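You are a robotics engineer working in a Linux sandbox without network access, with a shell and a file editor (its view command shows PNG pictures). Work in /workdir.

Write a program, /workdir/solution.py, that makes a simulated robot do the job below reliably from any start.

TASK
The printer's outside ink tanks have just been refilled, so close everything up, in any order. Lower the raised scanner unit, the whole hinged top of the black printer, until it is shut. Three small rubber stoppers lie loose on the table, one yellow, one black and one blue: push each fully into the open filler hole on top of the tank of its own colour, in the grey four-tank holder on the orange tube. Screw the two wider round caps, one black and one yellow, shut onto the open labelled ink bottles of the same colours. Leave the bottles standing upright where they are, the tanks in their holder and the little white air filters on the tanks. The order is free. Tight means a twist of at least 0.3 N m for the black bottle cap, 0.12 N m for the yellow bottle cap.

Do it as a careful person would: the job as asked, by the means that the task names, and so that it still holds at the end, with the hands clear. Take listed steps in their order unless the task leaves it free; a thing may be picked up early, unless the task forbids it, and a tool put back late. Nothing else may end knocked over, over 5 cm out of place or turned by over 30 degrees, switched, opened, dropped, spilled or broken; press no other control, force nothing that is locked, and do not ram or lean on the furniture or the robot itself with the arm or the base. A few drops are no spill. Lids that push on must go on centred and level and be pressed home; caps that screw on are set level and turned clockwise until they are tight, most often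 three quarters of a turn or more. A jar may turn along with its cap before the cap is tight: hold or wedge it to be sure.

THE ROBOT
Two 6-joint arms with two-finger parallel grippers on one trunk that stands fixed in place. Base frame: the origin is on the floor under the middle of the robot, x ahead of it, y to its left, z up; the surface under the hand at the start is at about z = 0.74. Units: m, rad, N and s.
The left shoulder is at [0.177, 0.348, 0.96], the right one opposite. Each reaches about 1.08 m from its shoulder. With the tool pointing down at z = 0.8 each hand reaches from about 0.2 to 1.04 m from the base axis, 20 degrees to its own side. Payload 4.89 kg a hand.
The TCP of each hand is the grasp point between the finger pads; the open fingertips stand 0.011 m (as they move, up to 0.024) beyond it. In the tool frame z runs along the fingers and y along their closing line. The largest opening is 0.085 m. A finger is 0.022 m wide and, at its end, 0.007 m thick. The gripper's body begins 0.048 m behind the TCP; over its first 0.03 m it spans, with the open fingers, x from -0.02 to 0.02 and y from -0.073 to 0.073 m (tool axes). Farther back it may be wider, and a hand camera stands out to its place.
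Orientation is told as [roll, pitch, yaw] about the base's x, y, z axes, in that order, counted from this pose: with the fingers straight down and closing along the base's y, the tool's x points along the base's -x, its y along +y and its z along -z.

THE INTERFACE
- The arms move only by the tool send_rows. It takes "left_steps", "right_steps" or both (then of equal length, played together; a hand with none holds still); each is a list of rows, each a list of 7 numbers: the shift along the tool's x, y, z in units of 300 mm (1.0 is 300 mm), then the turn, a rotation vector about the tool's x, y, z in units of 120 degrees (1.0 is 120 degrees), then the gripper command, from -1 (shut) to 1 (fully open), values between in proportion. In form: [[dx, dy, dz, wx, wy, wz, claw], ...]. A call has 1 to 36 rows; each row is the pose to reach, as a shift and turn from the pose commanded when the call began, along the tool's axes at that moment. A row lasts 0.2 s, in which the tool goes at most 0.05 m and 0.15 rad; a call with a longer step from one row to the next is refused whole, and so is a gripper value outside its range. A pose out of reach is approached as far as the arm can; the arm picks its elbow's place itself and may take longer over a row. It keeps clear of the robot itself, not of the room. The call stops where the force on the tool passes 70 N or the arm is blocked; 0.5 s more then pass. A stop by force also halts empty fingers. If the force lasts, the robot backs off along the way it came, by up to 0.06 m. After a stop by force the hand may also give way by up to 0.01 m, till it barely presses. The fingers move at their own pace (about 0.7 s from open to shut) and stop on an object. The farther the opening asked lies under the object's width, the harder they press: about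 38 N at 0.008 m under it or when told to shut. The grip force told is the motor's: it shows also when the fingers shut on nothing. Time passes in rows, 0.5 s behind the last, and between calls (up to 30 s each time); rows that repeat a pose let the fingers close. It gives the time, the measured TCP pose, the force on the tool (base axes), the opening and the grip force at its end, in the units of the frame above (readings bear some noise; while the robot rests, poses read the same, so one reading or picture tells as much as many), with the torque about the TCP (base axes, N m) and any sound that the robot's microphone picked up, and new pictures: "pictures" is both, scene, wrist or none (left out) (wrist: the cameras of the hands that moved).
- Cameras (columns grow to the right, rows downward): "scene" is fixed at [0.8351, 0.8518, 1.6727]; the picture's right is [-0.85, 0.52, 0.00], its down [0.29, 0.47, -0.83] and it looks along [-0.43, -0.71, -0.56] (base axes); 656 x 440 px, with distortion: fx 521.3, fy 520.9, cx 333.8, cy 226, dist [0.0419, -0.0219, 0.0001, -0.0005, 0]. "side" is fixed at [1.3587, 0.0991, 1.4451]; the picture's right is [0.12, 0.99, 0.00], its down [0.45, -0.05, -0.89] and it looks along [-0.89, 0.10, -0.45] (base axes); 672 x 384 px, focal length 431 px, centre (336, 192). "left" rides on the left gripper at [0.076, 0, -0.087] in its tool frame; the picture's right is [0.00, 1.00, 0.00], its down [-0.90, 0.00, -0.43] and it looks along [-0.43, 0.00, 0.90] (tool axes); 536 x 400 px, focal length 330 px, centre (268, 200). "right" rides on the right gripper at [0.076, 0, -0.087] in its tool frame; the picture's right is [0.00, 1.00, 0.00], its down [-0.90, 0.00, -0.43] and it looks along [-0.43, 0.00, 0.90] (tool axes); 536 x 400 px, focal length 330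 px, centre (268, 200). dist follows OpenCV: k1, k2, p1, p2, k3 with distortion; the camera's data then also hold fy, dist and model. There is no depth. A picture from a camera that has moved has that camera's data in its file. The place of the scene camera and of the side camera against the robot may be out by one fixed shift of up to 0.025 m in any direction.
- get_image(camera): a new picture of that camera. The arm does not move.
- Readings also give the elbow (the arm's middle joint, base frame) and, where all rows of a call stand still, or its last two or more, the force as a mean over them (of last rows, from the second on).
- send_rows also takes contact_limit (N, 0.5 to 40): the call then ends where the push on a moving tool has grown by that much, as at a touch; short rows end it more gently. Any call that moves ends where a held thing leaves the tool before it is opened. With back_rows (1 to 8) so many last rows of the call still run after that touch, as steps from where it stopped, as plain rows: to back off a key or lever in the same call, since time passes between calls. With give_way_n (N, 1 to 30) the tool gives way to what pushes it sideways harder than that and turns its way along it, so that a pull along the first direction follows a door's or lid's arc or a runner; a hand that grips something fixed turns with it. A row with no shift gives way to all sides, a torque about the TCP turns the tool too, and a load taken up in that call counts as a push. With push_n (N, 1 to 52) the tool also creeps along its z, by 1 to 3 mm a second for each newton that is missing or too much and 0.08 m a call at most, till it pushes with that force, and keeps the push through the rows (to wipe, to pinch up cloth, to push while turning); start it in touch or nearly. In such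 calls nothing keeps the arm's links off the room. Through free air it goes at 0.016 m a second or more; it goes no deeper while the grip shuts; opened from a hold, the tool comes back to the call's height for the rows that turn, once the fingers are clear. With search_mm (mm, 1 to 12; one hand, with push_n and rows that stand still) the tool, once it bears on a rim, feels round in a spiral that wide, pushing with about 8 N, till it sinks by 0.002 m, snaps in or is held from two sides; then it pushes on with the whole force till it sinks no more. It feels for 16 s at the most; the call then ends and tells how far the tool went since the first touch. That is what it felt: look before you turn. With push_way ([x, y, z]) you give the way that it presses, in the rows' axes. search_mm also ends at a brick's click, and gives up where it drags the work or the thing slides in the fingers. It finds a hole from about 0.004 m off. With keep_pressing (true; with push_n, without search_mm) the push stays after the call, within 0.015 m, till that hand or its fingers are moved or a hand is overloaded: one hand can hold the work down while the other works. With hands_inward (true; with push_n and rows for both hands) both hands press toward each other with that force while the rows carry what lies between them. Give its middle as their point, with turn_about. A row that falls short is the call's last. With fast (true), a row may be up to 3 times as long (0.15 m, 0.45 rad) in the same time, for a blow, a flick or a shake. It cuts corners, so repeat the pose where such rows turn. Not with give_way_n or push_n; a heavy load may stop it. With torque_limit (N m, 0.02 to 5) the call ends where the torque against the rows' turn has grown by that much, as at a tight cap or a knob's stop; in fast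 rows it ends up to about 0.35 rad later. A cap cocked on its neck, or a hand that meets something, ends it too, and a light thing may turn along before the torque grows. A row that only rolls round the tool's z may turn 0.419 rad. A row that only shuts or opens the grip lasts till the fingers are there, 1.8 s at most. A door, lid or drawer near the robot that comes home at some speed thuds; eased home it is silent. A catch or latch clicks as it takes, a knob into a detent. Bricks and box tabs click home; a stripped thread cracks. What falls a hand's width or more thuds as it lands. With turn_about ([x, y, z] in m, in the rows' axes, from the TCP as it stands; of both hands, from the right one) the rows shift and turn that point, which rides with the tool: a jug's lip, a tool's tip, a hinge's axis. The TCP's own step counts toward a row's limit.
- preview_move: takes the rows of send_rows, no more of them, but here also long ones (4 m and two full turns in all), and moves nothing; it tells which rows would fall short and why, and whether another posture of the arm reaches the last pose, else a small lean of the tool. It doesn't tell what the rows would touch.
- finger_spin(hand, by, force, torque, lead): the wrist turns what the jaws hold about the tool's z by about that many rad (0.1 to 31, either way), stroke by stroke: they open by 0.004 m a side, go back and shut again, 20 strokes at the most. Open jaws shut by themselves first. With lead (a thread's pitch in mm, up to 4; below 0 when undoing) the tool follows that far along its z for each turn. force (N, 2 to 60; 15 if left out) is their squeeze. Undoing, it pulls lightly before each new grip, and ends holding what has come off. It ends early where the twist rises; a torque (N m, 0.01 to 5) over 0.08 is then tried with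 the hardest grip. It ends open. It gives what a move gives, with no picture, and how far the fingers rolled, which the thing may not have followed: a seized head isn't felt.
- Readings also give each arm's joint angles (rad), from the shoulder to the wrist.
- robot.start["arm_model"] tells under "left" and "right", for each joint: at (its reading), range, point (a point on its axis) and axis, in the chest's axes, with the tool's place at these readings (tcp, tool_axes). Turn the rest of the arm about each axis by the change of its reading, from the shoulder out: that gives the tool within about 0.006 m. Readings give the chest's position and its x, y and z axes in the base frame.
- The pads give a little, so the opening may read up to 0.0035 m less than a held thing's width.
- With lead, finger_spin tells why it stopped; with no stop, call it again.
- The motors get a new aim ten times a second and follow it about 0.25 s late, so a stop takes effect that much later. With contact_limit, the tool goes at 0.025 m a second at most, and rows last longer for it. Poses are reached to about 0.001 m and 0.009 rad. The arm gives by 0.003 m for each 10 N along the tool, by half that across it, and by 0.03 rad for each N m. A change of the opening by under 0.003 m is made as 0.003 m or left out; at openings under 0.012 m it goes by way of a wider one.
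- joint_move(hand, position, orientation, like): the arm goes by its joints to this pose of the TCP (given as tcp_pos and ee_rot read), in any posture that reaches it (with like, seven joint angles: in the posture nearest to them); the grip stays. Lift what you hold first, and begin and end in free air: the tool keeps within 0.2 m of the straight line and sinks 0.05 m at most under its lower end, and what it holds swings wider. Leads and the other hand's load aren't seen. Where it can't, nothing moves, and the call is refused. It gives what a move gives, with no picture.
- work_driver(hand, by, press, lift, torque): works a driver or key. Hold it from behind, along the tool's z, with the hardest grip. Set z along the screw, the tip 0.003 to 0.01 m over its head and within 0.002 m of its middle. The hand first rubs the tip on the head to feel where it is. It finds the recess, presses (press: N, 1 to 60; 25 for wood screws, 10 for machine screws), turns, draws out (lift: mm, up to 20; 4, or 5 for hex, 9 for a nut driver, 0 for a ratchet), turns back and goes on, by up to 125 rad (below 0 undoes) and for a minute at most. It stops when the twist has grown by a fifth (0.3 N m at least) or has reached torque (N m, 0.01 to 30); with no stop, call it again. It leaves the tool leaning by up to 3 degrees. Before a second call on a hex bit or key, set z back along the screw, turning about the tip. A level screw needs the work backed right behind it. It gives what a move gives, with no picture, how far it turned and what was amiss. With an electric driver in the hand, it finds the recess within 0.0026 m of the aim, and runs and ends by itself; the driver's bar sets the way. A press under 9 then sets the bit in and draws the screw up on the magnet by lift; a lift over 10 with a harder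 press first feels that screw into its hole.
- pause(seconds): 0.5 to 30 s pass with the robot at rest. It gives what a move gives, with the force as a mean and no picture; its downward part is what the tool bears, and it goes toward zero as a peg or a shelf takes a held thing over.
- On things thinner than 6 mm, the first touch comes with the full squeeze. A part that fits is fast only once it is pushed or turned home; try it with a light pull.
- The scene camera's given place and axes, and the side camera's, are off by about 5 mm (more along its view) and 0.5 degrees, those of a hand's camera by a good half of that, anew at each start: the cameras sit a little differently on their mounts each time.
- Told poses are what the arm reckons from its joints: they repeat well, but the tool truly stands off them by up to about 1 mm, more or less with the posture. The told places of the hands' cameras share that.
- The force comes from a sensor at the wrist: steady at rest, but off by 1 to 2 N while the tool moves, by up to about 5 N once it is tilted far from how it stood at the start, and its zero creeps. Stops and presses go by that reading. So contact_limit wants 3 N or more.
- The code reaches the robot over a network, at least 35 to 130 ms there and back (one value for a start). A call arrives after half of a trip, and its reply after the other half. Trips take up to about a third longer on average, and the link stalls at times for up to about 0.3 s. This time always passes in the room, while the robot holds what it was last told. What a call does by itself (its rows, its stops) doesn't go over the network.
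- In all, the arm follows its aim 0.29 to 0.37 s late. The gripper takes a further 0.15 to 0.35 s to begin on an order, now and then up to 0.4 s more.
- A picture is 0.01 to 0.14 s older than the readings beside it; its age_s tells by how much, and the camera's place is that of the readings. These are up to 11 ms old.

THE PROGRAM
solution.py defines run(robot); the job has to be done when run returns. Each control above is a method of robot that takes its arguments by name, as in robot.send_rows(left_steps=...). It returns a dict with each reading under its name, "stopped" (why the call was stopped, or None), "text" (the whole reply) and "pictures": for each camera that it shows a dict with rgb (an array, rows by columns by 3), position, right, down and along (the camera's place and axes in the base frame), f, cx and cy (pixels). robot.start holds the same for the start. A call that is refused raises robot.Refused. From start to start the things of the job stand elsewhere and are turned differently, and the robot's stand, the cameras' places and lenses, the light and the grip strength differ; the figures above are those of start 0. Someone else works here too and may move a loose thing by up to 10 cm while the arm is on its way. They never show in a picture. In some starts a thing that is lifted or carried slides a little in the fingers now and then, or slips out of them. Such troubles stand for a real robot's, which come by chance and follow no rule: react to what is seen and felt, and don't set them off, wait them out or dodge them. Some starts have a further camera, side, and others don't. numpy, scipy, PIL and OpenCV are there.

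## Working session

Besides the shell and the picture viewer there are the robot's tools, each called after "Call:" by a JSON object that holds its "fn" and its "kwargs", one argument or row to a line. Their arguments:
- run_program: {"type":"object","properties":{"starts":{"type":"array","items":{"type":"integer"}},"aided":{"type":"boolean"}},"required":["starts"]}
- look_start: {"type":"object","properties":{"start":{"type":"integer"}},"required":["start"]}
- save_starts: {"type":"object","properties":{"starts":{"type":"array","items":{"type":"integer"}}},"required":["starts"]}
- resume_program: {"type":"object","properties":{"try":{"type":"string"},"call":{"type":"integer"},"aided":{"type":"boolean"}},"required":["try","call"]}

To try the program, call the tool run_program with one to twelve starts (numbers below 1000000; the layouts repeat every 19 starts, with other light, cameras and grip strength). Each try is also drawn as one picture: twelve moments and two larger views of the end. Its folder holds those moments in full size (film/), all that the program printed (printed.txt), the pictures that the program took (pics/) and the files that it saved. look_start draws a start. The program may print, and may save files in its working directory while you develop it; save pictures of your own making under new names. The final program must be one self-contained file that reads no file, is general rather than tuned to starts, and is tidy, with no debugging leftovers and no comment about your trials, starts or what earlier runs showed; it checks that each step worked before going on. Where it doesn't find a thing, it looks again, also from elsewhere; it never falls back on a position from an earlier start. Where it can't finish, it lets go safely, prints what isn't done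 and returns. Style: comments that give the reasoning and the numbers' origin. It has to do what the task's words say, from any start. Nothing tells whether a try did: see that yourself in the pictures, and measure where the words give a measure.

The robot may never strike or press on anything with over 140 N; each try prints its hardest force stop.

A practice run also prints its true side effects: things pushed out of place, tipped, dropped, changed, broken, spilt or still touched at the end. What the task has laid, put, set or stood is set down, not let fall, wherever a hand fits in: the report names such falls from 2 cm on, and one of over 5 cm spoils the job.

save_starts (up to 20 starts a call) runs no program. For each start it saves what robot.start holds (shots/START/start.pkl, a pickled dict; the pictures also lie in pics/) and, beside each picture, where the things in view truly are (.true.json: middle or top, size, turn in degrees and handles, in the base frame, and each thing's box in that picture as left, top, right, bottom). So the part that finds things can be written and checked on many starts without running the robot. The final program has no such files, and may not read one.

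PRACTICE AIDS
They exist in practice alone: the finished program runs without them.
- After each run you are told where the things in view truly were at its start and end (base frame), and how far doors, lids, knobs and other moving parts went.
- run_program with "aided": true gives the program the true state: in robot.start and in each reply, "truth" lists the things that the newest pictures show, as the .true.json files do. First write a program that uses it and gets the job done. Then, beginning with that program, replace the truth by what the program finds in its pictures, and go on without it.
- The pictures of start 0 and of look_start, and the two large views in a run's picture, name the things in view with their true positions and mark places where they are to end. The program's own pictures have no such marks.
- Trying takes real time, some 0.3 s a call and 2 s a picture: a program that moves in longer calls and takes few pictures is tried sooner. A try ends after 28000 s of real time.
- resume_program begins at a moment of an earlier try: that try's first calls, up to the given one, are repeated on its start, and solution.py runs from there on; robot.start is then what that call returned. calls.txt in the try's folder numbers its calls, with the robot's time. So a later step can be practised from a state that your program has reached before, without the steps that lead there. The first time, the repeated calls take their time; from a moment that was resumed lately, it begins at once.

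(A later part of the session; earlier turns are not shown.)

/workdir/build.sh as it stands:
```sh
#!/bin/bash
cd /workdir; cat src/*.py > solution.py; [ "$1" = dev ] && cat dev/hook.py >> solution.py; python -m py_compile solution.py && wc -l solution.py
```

```bash
cd /workdir; sed -n 1,300p src/60_job.py
```

```text
# ---- The job

class Job:
    """The steps of the job. Each raises Trouble if a check fails, and can be begun again after recover()."""

    def __init__(self, robot):
        readings = dict(robot.start)
        self.arms = [Arm(robot, hand, readings) for hand in HANDS]
        self.left = self.arms[0]
        self.cameras = {arm: Camera(arm) for arm in self.arms}
        self.desk = Desk(self.arms)
        self.loose = {'black stopper', 'yellow stopper', 'cyan stopper', 'black cap', 'yellow cap'}
        self.mistaken = []   # (name, place) of what looked right from afar but not from near
        self.fallen = set()  # the loose things that may no longer stand upright
        self.doubted = {}    # name -> the place at which the last look before the grasp missed it
        self.surveyed = False

    # -- looking

    def survey(self):
        """Unless the map is still good, find everything from high up, and from further places as long as
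        something is in doubt."""
        if self.surveyed:
            return
        desk, views = self.desk, []
        for x, ys in VANTAGES:
            for arm in self.arms:
                desk.park(desk.other(arm))
                for y in ys:
                    desk.travel(arm, [x, y * arm.side, TABLE + 0.5], tool_axes(0), WIDE)
                    views.append(self.cameras[arm].look())
            if self.map_desk(views):
                break
        for name in ('black tank', 'black bottle', 'yellow bottle'):
            self.place_of(name)   # it is not safe to reach down before all tall things are known
        self.surveyed = True

    def map_desk(self, views):
        """Enter what these views show in the desk's map; True if nothing is left in doubt."""
        desk = self.desk
        score, holder, angle = find_holder(views)
        if score < 0.35:   # the inks' mean tint, about 0.6 at the tanks
            desk.places = {}
            return False
        desk.holder, desk.holder_turn, desk.bare = holder, angle, bare_spots(views)
        desk.places = {f'{colour} tank': holder + tank_corner(colour, angle) for colour in TANK_CORNERS}
        desk.rough = set(desk.places)

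        def enter(name, candidates, spacing):
            """Take the best candidate that has not let a close look down before; True if it is a sure one."""
            ranked = [(sum(name == wrong and np.linalg.norm(place - there) < 0.015 for wrong, there in self.mistaken) // 2, not sure, i)
                      for i, (place, sure) in enumerate(candidates)
                      if 0.15 < place[0] < desk.far_edge(place[1]) - 0.03 and abs(place[1]) < 0.65
                      and all(np.linalg.norm(place - known) > spacing for known in desk.places.values())]
            if not ranked:
                return False
            desk.places[name] = candidates[min(ranked)[2]][0]
            desk.rough.add(name)
            return not any(min(ranked)[:2])

        # Black comes last, since the shadow of another thing may pass for it.
        found = [enter(f'{colour} bottle', [(place, True) for place in bottle_places(views, colour)], 0.035) for colour in ('yellow', 'black')]
        for colour in ('cyan', 'yellow', 'black'):
            things = loose_things(views, colour, desk)
            found += [enter(name, [(place, count > 1 and name.endswith(kind)) for count, kind, place in things
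                                   if name.endswith(kind) or name in self.fallen], 0.015)
                      for name in sorted(self.loose) if name.startswith(colour)]
        return all(found)

    def place_of(self, name):
        """Where the map has a thing."""
        if name not in self.desk.places:
            raise Trouble(f'the {name} is not to be seen')
        return self.desk.places[name]

    def look_round(self, arm, target, height, ahead=0.0, turned=0.0, without=()):
        """Views of a point from three sides, in which what is left of the camera's error cancels.
        With `ahead` the tool stands back by that much, for a more slanting view; `turned` shifts the sides."""
        desk, views = self.desk, []
        way = target - arm.chain.points[0]
        yaws = np.arctan2(way[1], way[0]) + turned + np.array([-2.1, 0, 2.1])
        if arm.joints[5] * arm.chain.roll_sign < 0:   # begin on the side that the wrist is turned to already
            yaws = yaws[::-1]
        for nominal in yaws:
            options = [(nominal + more, ahead * share) for share in (1, 0.6) for more in (0, -0.3, 0.3, -0.6, 0.6)]
            poses = [(at(target - back * heading(yaw), height), tool_axes(yaw)) for yaw, back in options]
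            for (place, tool), gap in zip(poses, desk.gaps(arm, poses, WIDE)):
                if gap > 0.004 and desk.in_sight(place + tool @ LENS, target, without):
                    desk.travel(arm, place, tool, WIDE)
                    views.append(self.cameras[arm].look())
                    break
        return views

    def measure_loose(self, arm, name):
        """Find how a stopper or cap lies: its Fit, and the tilt of its axis."""
        (colour, kind), camera, place = name.split(), self.cameras[arm], self.place_of(name)
        # Steep views place a thing best, but only in slanting ones does a tab stand out. It takes both to
        # tell how a thing has fallen or how the camera sits, and more if the tube or a bottle is in the way.
        steep, slanting, between = (0.0, 0.0), (0.07, 0.0), (0.07, 1.05)
        both = name in self.fallen or (kind == 'stopper' and not camera.trained)
        views, sightings = [], []
        for way in (steep, slanting, between) if both or kind == 'cap' else (slanting, steep, between):
            for view in self.look_round(arm, at(place, HALF_UP), LOOK, *way):
                views.append(view)
                outline = outline_near(view, colour, place, 0.02)
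                if outline is not None:
                    sightings.append((view, outline))
            if len(sightings) >= 3 + both:
                break
        if len(sightings) < 2:
            self.mistaken += [(name, place)] * 2
            raise Trouble(f'the {name} is not where it was seen')
        rests = RESTS[kind] if name in self.fallen else RESTS[kind][:1]
        fit, tilt = min(((camera.fit(sightings, resting(kind, *rest), place), rest[0]) for rest in rests), key=lambda pair: pair[0].cost)
        if fit.miss > 0.0009:   # over a pixel
            self.mistaken.append((name, place))
            self.fallen.add(name)
            raise Trouble(f'what was taken for the {name} has another shape')
        if not tilt:
            camera.learn(fit)
        if kind == 'cap' and name in self.fallen:
            # Its outline is the same either way round.
            for view in views:
                view.remount(fit.mount)
            if not tilt:
                tilt = np.pi * (end_evenness(views, at(fit.place, HALF_UP), UP) < OPEN_END[colour])
            else:
                ahead, behind = (end_evenness(views, at(fit.place, TABLE + 0.012), way * heading(fit.angle)) for way in (1, -1))
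                fit = fit._replace(angle=fit.angle + np.pi * (ahead > behind))
        self.desk.places[name] = fit.place
        self.desk.rough.discard(name)
        return fit, tilt

    def measure_tanks(self):
        """Find the four filler holes from close by, with the hand that is to fill them."""
        desk = self.desk
        views = self.look_round(self.left, at(desk.holder, TABLE + 0.1), TABLE + 0.2, without=TANKS)
        if len(views) < 2:
            raise Trouble('there is no room to look at the tanks')
        for within in (0.012, 0.004):   # the second pass has the holder's turn from the first
            found = {colour: find_hole(views, colour, desk.places[f'{colour} tank'], desk.holder_turn, within) for colour in TANK_CORNERS}
            if np.median([score for score, _ in found.values()]) < 0.35:
                raise Trouble('the tanks are not where they were seen')
            desk.holder = np.mean([place for _, place in found.values()], 0)
            desk.holder_turn = np.angle(sum(complex(*(place - desk.holder)) / complex(*TANK_CORNERS[colour])
                                            for colour, (_, place) in found.items()))
            desk.places.update({f'{colour} tank': place for colour, (_, place) in found.items()})
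        desk.rough -= set(TANKS)

    def measure_bottle(self, arm, name):
        """Find a bottle's axis from close by."""
        place = self.place_of(name)
        views = self.look_round(arm, at(place, TABLE + 0.11), TABLE + 0.22, without=[name])
        capped = name.replace('bottle', 'cap') not in self.loose
        score, found = find_neck(views, place, 0.015, capped=capped) if views else (0, None)
        if score < 0.35:
            self.mistaken.append((name, place))
            raise Trouble(f'the {name} is not where it was seen')
        self.desk.places[name] = found
        self.desk.rough.discard(name)

    # -- picking up and setting down

    def first_fit(self, arm, name, poses, opening, need=0.004):
        """The index of the first of these grasps that has room, or None. Before it gives up it takes a
        close look at the tall neighbours, as they were given a wide berth so far."""
        desk = self.desk
        while True:
            fitting = np.flatnonzero(desk.room_above(arm, poses, opening, [name]) > need)
            near = [other for other in desk.rough if other.split()[1] in ('bottle', 'tank')
                    and np.linalg.norm(desk.places[other] - desk.places[name]) < 0.14]
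            if len(fitting) or not near:
                return fitting[0] if len(fitting) else None
            if near[0] in TANKS:
                desk.park(self.arms[1])
                self.measure_tanks()
                if arm is not self.left:
                    desk.park(self.left)
            else:
                self.measure_bottle(arm, near[0])

    def pick(self, arm, name, fit, pose, opening, width, leeway=0.002):
        """Take a measured thing with this grasp, which may end up higher by the leeway, and lift it off.
        Returns how far along the tool's x the fingers have missed it; along y they centre it."""
        desk, (grasp, tool) = self.desk, pose
        # A last look from just above: somebody may have moved it while the arm was on its way.
        desk.travel(arm, at(grasp, TABLE + 0.115), tool, opening, [name])
        view = self.cameras[arm].look()
        outline = outline_near(view, name.split()[0], fit.place, 0.006)
        now = None if outline is None else self.cameras[arm].fit([(view, outline)], fit.shape, fit.place, fit.angle)
        if now is None or now.miss > 0.0012 or np.linalg.norm(now.place - fit.place) > 0.003:
            # If it is measured at this place a second time, it is the hand's own shadow that spoils this look.
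            if np.linalg.norm(self.doubted.get(name, np.inf) - fit.place) > 0.003:
                self.doubted[name] = fit.place
                raise Trouble(f'the {name} is no longer where it was')
        arm.steer(grasp + 0.022 * UP)
        arm.steer(grasp, contact_limit=7)
        if arm.place[2] > grasp[2] + leeway or abs(arm.grip(0) - width) > 0.002:
            self.fallen.add(name)
            arm.refused.append(arm.chain.inverse(grasp, tool)[0][0])
            arm.grip(opening)
            raise Trouble(f'the fingers did not get hold of the {name}')
        missed = (arm.place - grasp) @ tool[:, 0]
        arm.load = (name, grasp[2] - TABLE, opening)
        del desk.places[name]
        arm.lift(grasp[2] + 0.035)
        self.check_load(arm, width)
        return missed

    def check_load(self, arm, width):
        """The fingers close further once a thing has left them, and read otherwise if it has twisted."""
        if abs(arm.opening - width) > 0.002:
            raise Trouble(f'the {arm.load[0]} has slipped')

    def set_down(self, arm, tipped=False):
        """Put what the arm carries on a bare spot, lowering it until the table bears it. If it is to be
        tipped, the hand lies over to one side and the fingertips' lower edge may reach the table first."""
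        desk, (name, height, opening) = self.desk, arm.load
        if tipped:
            height, tools = tips_down(TIP_LEAN), [tool_axes(yaw, -TIP_LEAN) for yaw in np.radians([-90, 90, -70, 70, -110, 110, -50, 50])]
        else:
            tools = [tool_axes(yaw, np.arcsin(-arm.aim_tool[2, 0])) for yaw in (0, -0.8, 0.8)]
        poses = [(at(spot - FINGERTIP * tool[:2, 2], TABLE + height), tool) for spot in desk.free_spots()[:400:8] for tool in tools]
        fitting = np.flatnonzero(desk.room_above(arm, poses, opening, []) > 0.01) if poses else []
        if not len(fitting):
            raise Trouble(f'there is no place to put the {name} down')
        spot, tool = poses[fitting[0]]
        desk.travel(arm, spot + 0.035 * UP, tool)
        arm.lower(spot[2] - 0.004, 6)
        arm.grip(opening)
        arm.load = None
        desk.places[name] = (spot + FINGERTIP * tool[:, 2])[:2]
        desk.rough.add(name)
        if name.endswith('stopper'):   # which can tilt in the fingers
            self.fallen.add(name)
        arm.lift(CARRY)

    def move_aside(self, name, measured_by, fit):
        """Take a thing from a tight corner to open table, with whatever yaw, lean and arm fit in there."""
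        height, opening, width = SIDE_GRIPS[name.split()[1]]
        options = [(yaw, lean) for lean in (0, -0.2, 0.2, -0.35, 0.35) for yaw in YAWS]
        for arm in (measured_by, self.desk.other(measured_by)):
            self.desk.park(self.desk.other(arm))
            if arm is not measured_by:
                fit, _ = self.measure_loose(arm, name)
            # A leaning fingertip's corner hangs lower by half the finger's width times the sine.
            poses = [(at(fit.place, TABLE + height + HALF_FINGER * abs(np.sin(lean))), tool_axes(yaw, lean)) for yaw, lean in options]
            choice = self.first_fit(arm, name, poses, opening, need=0.002)
            if choice is not None:
                self.pick(arm, name, fit, poses[choice], opening, width, leeway=0.007)
                self.set_down(arm)
                return
        raise Trouble(f'there is no room for the fingers at the {name}')

    def tip_up(self, arm, name, fit, tilt):
        """Turn a fallen thing toward upright, about the line on which the fingers close. What is then
        left of its tilt, it falls by itself: upright from under 45 degrees, else on its side."""
        kind = name.split()[1]
        _, opening, width = SIDE_GRIPS[kind]
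        # A cap on its head can be turned over any way. A stopper lies too low for leaning fingers.
        yaws = YAWS if tilt > 3 else fit.angle + np.array([0, -0.15, 0.15, -0.3, 0.3])
        options = [(yaw, lean, True) for lean in ((0.3, 0) if kind == 'cap' else (0,)) for yaw in yaws]
        # Failing that, it is first taken to where there is more room.
        options += [(yaw + half, lean, False) for lean in (0, -0.2, 0.2) for half in (np.pi, 0) for yaw in yaws]
        # Its middle is to lie 17 mm past the TCP, and 3 mm toward the pads' edge that will be the lower one.
        poses = [(at(fit.place - (0.003 + 0.017 * np.sin(lean)) * heading(yaw)[:2], TABLE + tips_down(lean) + 0.001), tool_axes(yaw, lean))
                 for yaw, lean, _ in options]
        choice = self.first_fit(arm, name, poses, opening, need=0.002)
        if choice is None:
            raise Trouble(f'there is no room for the fingers at the {name}')
        self.pick(arm, name, fit, poses[choice], opening, width, leeway=0.007)
        self.set_down(arm, tipped=options[choice][2])

    def find_upright(self, arm, name):
        """Measure a loose thing for this arm, after standing it up or fetching it into reach if need be."""
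        desk = self.desk
        for _ in range(6):
            eyes = [at(self.place_of(name) - 0.07 * heading(yaw)[:2], LOOK) for yaw in YAWS]
            in_reach = (arm.chain.inverse(eyes, [tool_axes(yaw) for yaw in YAWS])[1] > 0.03).mean() > 0.6
            helper = arm if in_reach else desk.other(arm)
            desk.park(desk.other(helper))
            fit, tilt = self.measure_loose(helper, name)
            if tilt:
                self.tip_up(helper, name, fit, tilt)
            elif not in_reach:
                self.move_aside(name, helper, fit)
            else:
                return fit
        raise Trouble(f'the {name} does not stand up')

    # -- the steps

    def plug(self, colour):
        """Close a tank with its stopper."""
        if f'{colour} stopper' in self.loose:
            self.insert(colour)
        else:
            self.desk.park(self.arms[1])
```

```bash
cd /workdir; sed -n 300,570p src/60_job.py
```

```text
            self.desk.park(self.arms[1])
            _, seat, tool = self.stopper_seats(colour)[0]
            self.desk.travel(self.left, at(seat, OVER_TANKS), tool, TAB_OPEN)
            self.left.steer(seat + 0.02 * UP)
            self.press_home(colour, seat)

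    def stopper_seats(self, colour):
        """Measure the tanks, and list the poses in which the left hand holds this one's stopper seated:
        (the hand's yaw against the tab, place, tool axes)."""
        desk = self.desk
        self.measure_tanks()
        # The tab is to end up pointing away from the filter, which leaves the fingers most room.
        corner = tank_corner(colour, desk.holder_turn)
        outward = np.arctan2(corner[1], corner[0])
        seat = at(desk.places[f'{colour} tank'], TABLE + TAB_GRIP + STOPPER_RISE) + TAB_OFFSET * heading(outward)
        sides = sorted((np.pi / 2, -np.pi / 2), key=lambda side: -np.cos(outward + side))
        gaps = desk.room_above(self.left, [(seat, tool_axes(outward + side)) for side in sides], TAB_OPEN, TANKS)
        if gaps.max() <= 0.002:
            raise Trouble(f'there is no room over the {colour} tank')
        return [(side, seat, tool_axes(outward + side)) for side, gap in zip(sides, gaps) if gap > 0.002]

    def insert(self, colour):
        """Fetch a stopper and push it into its tank. It is held by its tab: by the thin flange it would tilt."""
        desk, arm, name = self.desk, self.left, f'{colour} stopper'
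        for last in (False, True):
            fit = self.find_upright(arm, name)
            seats = self.stopper_seats(colour)
            tab = at(fit.place, TABLE + TAB_GRIP) + TAB_OFFSET * heading(fit.angle)
            grasps = [(tab, tool_axes(fit.angle + side)) for side, _, _ in seats]
            choice = self.first_fit(arm, name, grasps, TAB_OPEN)
            if choice is not None:
                break
            if last:
                raise Trouble(f'there is no room for the fingers at the {name}')
            self.move_aside(name, arm, fit)
        missed = self.pick(arm, name, fit, grasps[choice], TAB_OPEN, TAB_WIDTH)
        (_, seat, tool), hole = seats[choice], desk.places[f'{colour} tank']
        # Rubber bounces, so it is not raised near the table's edge, but 15 cm from the holder if there is room.
        way = at(desk.holder, arm.aim_place[2]) - arm.aim_place
        inland = arm.aim_place + way * (1 - 0.15 / np.linalg.norm(way))
        if np.linalg.norm(way) > 0.18 and desk.gaps(arm, arm.line(inland, arm.aim_tool, 0.01), TAB_WIDTH).min() > 0.02:
            desk.travel(arm, inland, arm.aim_tool)
        desk.travel(arm, at(seat, OVER_TANKS), tool)
        self.check_load(arm, TAB_WIDTH)
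        score, seen = find_hole([self.cameras[arm].look()], colour, hole, desk.holder_turn, 0.008)
        if score < 0.3 or np.linalg.norm(seen - hole) > 0.006:
            raise Trouble('the tanks have been moved')
        for guess in arm.guesses(seat + missed * tool[:, 0], STOPPER_PLAY, 16):
            self.check_load(arm, TAB_WIDTH)
            # On the rim it stands 4 to 7 mm higher, and more if it has slid. In the hole it snaps home at 10 to 13 N.
            if arm.probe(guess + 0.015 * UP, 15, seat[2] - 0.002) < seat[2] + 0.001 or arm.heard('snap'):
                break
        else:
            raise Trouble(f'the {name} does not go into its hole')
        seat = at(arm.place, seat[2])
        arm.push(4, 4)   # eased, or the strained arm would dive at the filter when the fingers let go
        # The filter stands 4 mm behind one finger, so they open no more than it takes. They can stick at
        # a change of under 5 mm, though, and would then lift the tank out of its holder.
        for opening in (0.0098, 0.012, TAB_OPEN):
            if arm.grip(opening) > 0.007:
                break
        arm.load = None
        self.loose.remove(name)
        arm.steer(seat + 0.02 * UP)
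        self.press_home(colour, seat)

    def press_home(self, colour, seat):
        """Press on the tab with shut fingertips, which also tells how high the stopper stands: on a seated
        one they stop 6.5 mm over the grasp's height, which is the length of tab that they held."""
        arm, name = self.left, f'{colour} stopper'
        arm.grip(0)
        arm.lower(seat[2] - 0.002, 25)
        height = arm.place[2] - seat[2]
        arm.lift(CARRY)
        if height < 0.002:
            self.loose.add(name)
            self.fallen.add(name)
            raise Trouble(f'the {name} is not in its tank')
        if height > 0.0085:
            raise Trouble(f'the {name} stands too high')

    def cap(self, colour):
        """Close a bottle with its cap."""
        desk, bottle = self.desk, f'{colour} bottle'
        place = self.place_of(bottle)
        holds = {arm: desk.choose_hold(arm, bottle) for arm in self.arms}
        # Of two equal ways, the arm on the bottle's side is to hold it: its elbow then stays out of the way.
        holder = max(self.arms, key=lambda arm: holds[arm].score + 0.01 * arm.side * place[1])
        screwer = desk.other(holder)
        if f'{colour} cap' in self.loose:
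            self.set_cap(screwer, colour, holds[holder].yaw)
        else:
            desk.park(holder)
            self.measure_bottle(screwer, bottle)
        self.tighten(screwer, colour)

    def set_cap(self, arm, colour, yaw):
        """Set a cap level on its bottle's neck."""
        desk, name, bottle = self.desk, f'{colour} cap', f'{colour} bottle'
        for last in (False, True):
            fit = self.find_upright(arm, name)
            self.measure_bottle(arm, bottle)
            grasps = [(at(desk.places[name], TABLE + CAP_GRIP), tool_axes(angle)) for angle in YAWS]
            choice = self.first_fit(arm, name, grasps, CAP_OPEN)
            if choice is not None:
                break
            if last:
                raise Trouble(f'there is no room for the fingers at the {name}')
            self.move_aside(name, arm, fit)
        missed = self.pick(arm, name, fit, grasps[choice], CAP_OPEN, CAP_WIDTH)
        seat, tool = at(desk.places[bottle], TABLE + CAP_GRIP + CAP_RISE + 0.0035), tool_axes(yaw)   # on the thread's start
        # From 3 cm beyond the bottle the camera sees the neck's ring past the cap.
        desk.travel(arm, at(seat, CARRY) + 0.03 * heading(yaw), tool)
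        self.check_load(arm, CAP_WIDTH)
        score, seen = find_neck([self.cameras[arm].look()], seat[:2], 0.008)
        if score < 0.3 or np.linalg.norm(seen - seat[:2]) > 0.006:
            raise Trouble(f'the {bottle} has been moved')
        # On the neck's rim the cap stands 9 mm higher than seated. As it may have slid in the fingers, the
        # rim is felt first, 4 mm aside along the closing line, the one way in which it cannot slide.
        rim = height = arm.probe(seat + 0.004 * tool[:, 1] + 0.019 * UP, 7, seat[2] - 0.008)
        guesses = arm.guesses(seat + missed * tool[:, 0], CAP_PLAY, 40)
        while height > max(rim - 0.005, seat[2] + 0.003):
            guess = next(guesses, None)
            if guess is None:
                raise Trouble(f'the {name} does not go on its bottle')
            self.check_load(arm, CAP_WIDTH)
            height = arm.probe(at(guess, rim + 0.004), 7, seat[2] - 0.008)
        if height < seat[2] - 0.008:
            raise Trouble(f'the {name} does not meet its bottle')
        # The thread holds it from here on: lifting it would lift the bottle.
        arm.grip(CAP_OPEN)
        arm.load = None
        self.loose.remove(name)
        arm.lift(CARRY)

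    def tighten(self, screwer, colour):
        """Screw a started cap home while the other hand keeps the bottle from turning along."""
        desk, holder, bottle = self.desk, self.desk.other(screwer), f'{colour} bottle'
        _, gap, grasp, tool, yaw, wait = desk.choose_hold(holder, bottle)
        if gap < 0.002:
            raise Trouble(f'there is no room to hold the {bottle}')
        stand_off = at(grasp, grasp[2] + 0.012) - 0.05 * np.cross(tool[:, 1], UP)
        seat, begin = at(desk.places[bottle], TABLE + CAP_GRIP + CAP_RISE), tool_axes(yaw)
        desk.travel(screwer, wait, tool_axes(0), CAP_OPEN)
        desk.travel(holder, stand_off, tool, BOTTLE_OPEN)
        try:
            if holder.steer(grasp, contact_limit=8):
                raise Trouble(f'the fingers met something at the {bottle}')
            holder.grip(BOTTLE_WIDTH + 0.009)   # the last bit is then slow, and the bottle is not knocked
            if abs(holder.grip(0) - BOTTLE_WIDTH) > 0.005:
                raise Trouble(f'the fingers did not get hold of the {bottle}')
            desk.travel(screwer, seat + 0.025 * UP, begin, CAP_OPEN, [bottle])
            if screwer.steer(seat, contact_limit=8):
                raise Trouble(f'the fingers met something over the {colour} cap')
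            self.screw(screwer, colour, begin)
        finally:
            if screwer.place[2] < CARRY:
                screwer.grip(CAP_OPEN)
                screwer.lift(CARRY)
            holder.grip(BOTTLE_OPEN)
            holder.move(stand_off, shift=0.025)
            desk.travel(screwer, wait, tool_axes(0))
            desk.park(holder)

    def screw(self, arm, colour, begin):
        """Turn clockwise, stroke by stroke, until the twist that is read at rest is the one wanted."""
        turned = 0
        while turned < 4 * np.pi:   # three quarters of a turn are to be expected
            if abs(arm.grip(0) - CAP_WIDTH) > 0.002:
                self.loose.add(f'{colour} cap')
                raise Trouble(f'the {colour} cap is not on its bottle')
            arm.move(rest=3)
            zero = arm.torque[2]
            push = {'push_n': 6} if turned == 0 else {}   # until the thread has taken
            # Slowly, since a stop comes 0.3 s late and the seat is stiff (1.4 N m per rad for the black cap).
            arm.follow([(arm.aim_place, turn(-angle * UP) @ begin) for angle in np.linspace(0, STROKE, 29)[1:]], torque_limit=0.06, **push)
            while True:
                arm.move(rest=3)
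                stroke, twist = -turn_of(arm.tool @ begin.T)[2], arm.torque[2] - zero
                if twist >= TWIST[colour]:
                    if turned + stroke < np.pi:
                        raise Trouble(f'the {colour} cap binds before it is down')
                    return
                if stroke > STROKE - 0.05 + 0.5 * (twist > 0.05):   # a cap that is seating is not let go
                    break
                arm.move(tool=turn(-0.04 * UP) @ arm.aim_tool, **(push if twist < 0.05 else {}))
            turned += stroke
            arm.grip(CAP_OPEN)
            arm.aim_place, arm.aim_tool = arm.place, arm.tool
            arm.follow(arm.sweep((arm.aim_place, arm.aim_tool), (arm.aim_place, begin)))
        raise Trouble(f'the {colour} cap does not get tight')

    def shut_scanner(self):
        """Press the scanner unit down along its hinge's arc with shut fingertips."""
        desk, arm, tool = self.desk, self.left, tool_axes(0, 0.75)
        desk.park(self.arms[1])
        views, plate = [], None
        # The name is sighted from two places in front of the printer, and from more if those fail.
        for x, y in ((0.47, 0.12), (0.47, 0.38), (0.42, 0.25), (0.42, 0.5), (0.42, 0.0)):
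            desk.travel(arm, [x, y, TABLE + 0.59], tool_axes(0, 0.6), WIDE)
            views.append(self.cameras[arm].look())
            plate = find_name_plate(views)
            if plate is not None:
                break
        else:
            raise Trouble('the raised scanner unit is not to be seen')
        rise = plate[2] - HINGE_HEIGHT
        hinge = np.array([plate[0] + np.sqrt(NAME_RADIUS ** 2 - rise ** 2), plate[1], HINGE_HEIGHT])
        raised = np.arcsin(rise / NAME_RADIUS) - NAME_ANGLE

        def over_lid(angle):
            """The TCP when the fingertips touch the lid's top, 0.29 m from the hinge and 0.06 m over it."""
            return hinge + turn([0, angle, 0]) @ [-0.29, 0, 0.06] - FINGERTIP * tool[:, 2]

        before = plate + [-0.08, 0, 0.16]
        try:
            if arm.move(before, tool, opening=0) or arm.move(over_lid(raised + 0.1), shift=0.03):
                raise Trouble('the hand did not get over the scanner unit')
            arc = [(over_lid(angle), tool) for angle in np.linspace(raised + 0.1, -0.06, 30)]
            touched = arm.follow(arc, contact_limit=12)
            miss = arm.place[2] - over_lid(0)[2]
            if not touched or abs(miss) > 0.008:
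                raise Trouble(f'the scanner unit does not bear the hand where it would when shut ({miss:+.3f} m)')
        finally:
            arm.lift(TABLE + 0.3)
            arm.move(before)
            arm.move([0.45, before[1], TABLE + 0.55])

    def recover(self):
        """Get both hands empty and out of the way; what has moved or fallen is then looked for afresh."""
        self.surveyed = False
        for arm in self.arms:
            arm.lift(CARRY)
            if arm.load:
                self.fallen.add(arm.load[0])
                if arm.opening > 0.0015:
                    self.set_down(arm)
                arm.load = None


def run(robot):
    job = Job(robot)
    # The stoppers lie between the caps, so they go first.
    steps = {'the blue stopper': lambda: job.plug('cyan'),
             'the black stopper': lambda: job.plug('black'),
             'the yellow stopper': lambda: job.plug('yellow'),
             'the black cap': lambda: job.cap('black'),
             'the yellow cap': lambda: job.cap('yellow'),
             'the scanner unit': job.shut_scanner}

    def attempt(what, *actions):
        """Whether these all went through. No error of any kind may leave a hand in the work."""
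        try:
            for action in actions:
                action()
        except Exception as trouble:
            print(f'{what}: {trouble}')
            return False
        return True

    for _ in range(10):
        for what, step in list(steps.items()):
            if attempt(what, job.survey, step):
                del steps[what]
            else:
                attempt('while letting go', job.recover)
    for arm in job.arms:
        attempt('while clearing the hands', lambda: job.desk.park(arm))
    print('Not done: ' + ', '.join(steps) if steps else 'All done.')
```

```bash
cd /workdir; ./build.sh; grep -n "open(\|pickle\|truth\|import" solution.py; tail -5 solution.py; cp -r src src_044; md5sum solution.py
```

```text
1465 solution.py
12:import collections
13:import itertools
15:import cv2
16:import numpy as np
17:from scipy import ndimage
18:from scipy.optimize import least_squares
19:from scipy.spatial.transform import Rotation
            else:
                attempt('while letting go', job.recover)
    for arm in job.arms:
        attempt('while clearing the hands', lambda: job.desk.park(arm))
    print('Not done: ' + ', '.join(steps) if steps else 'All done.')
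9f999e1a05eab629b264f1dacd9bef6e  solution.py
```

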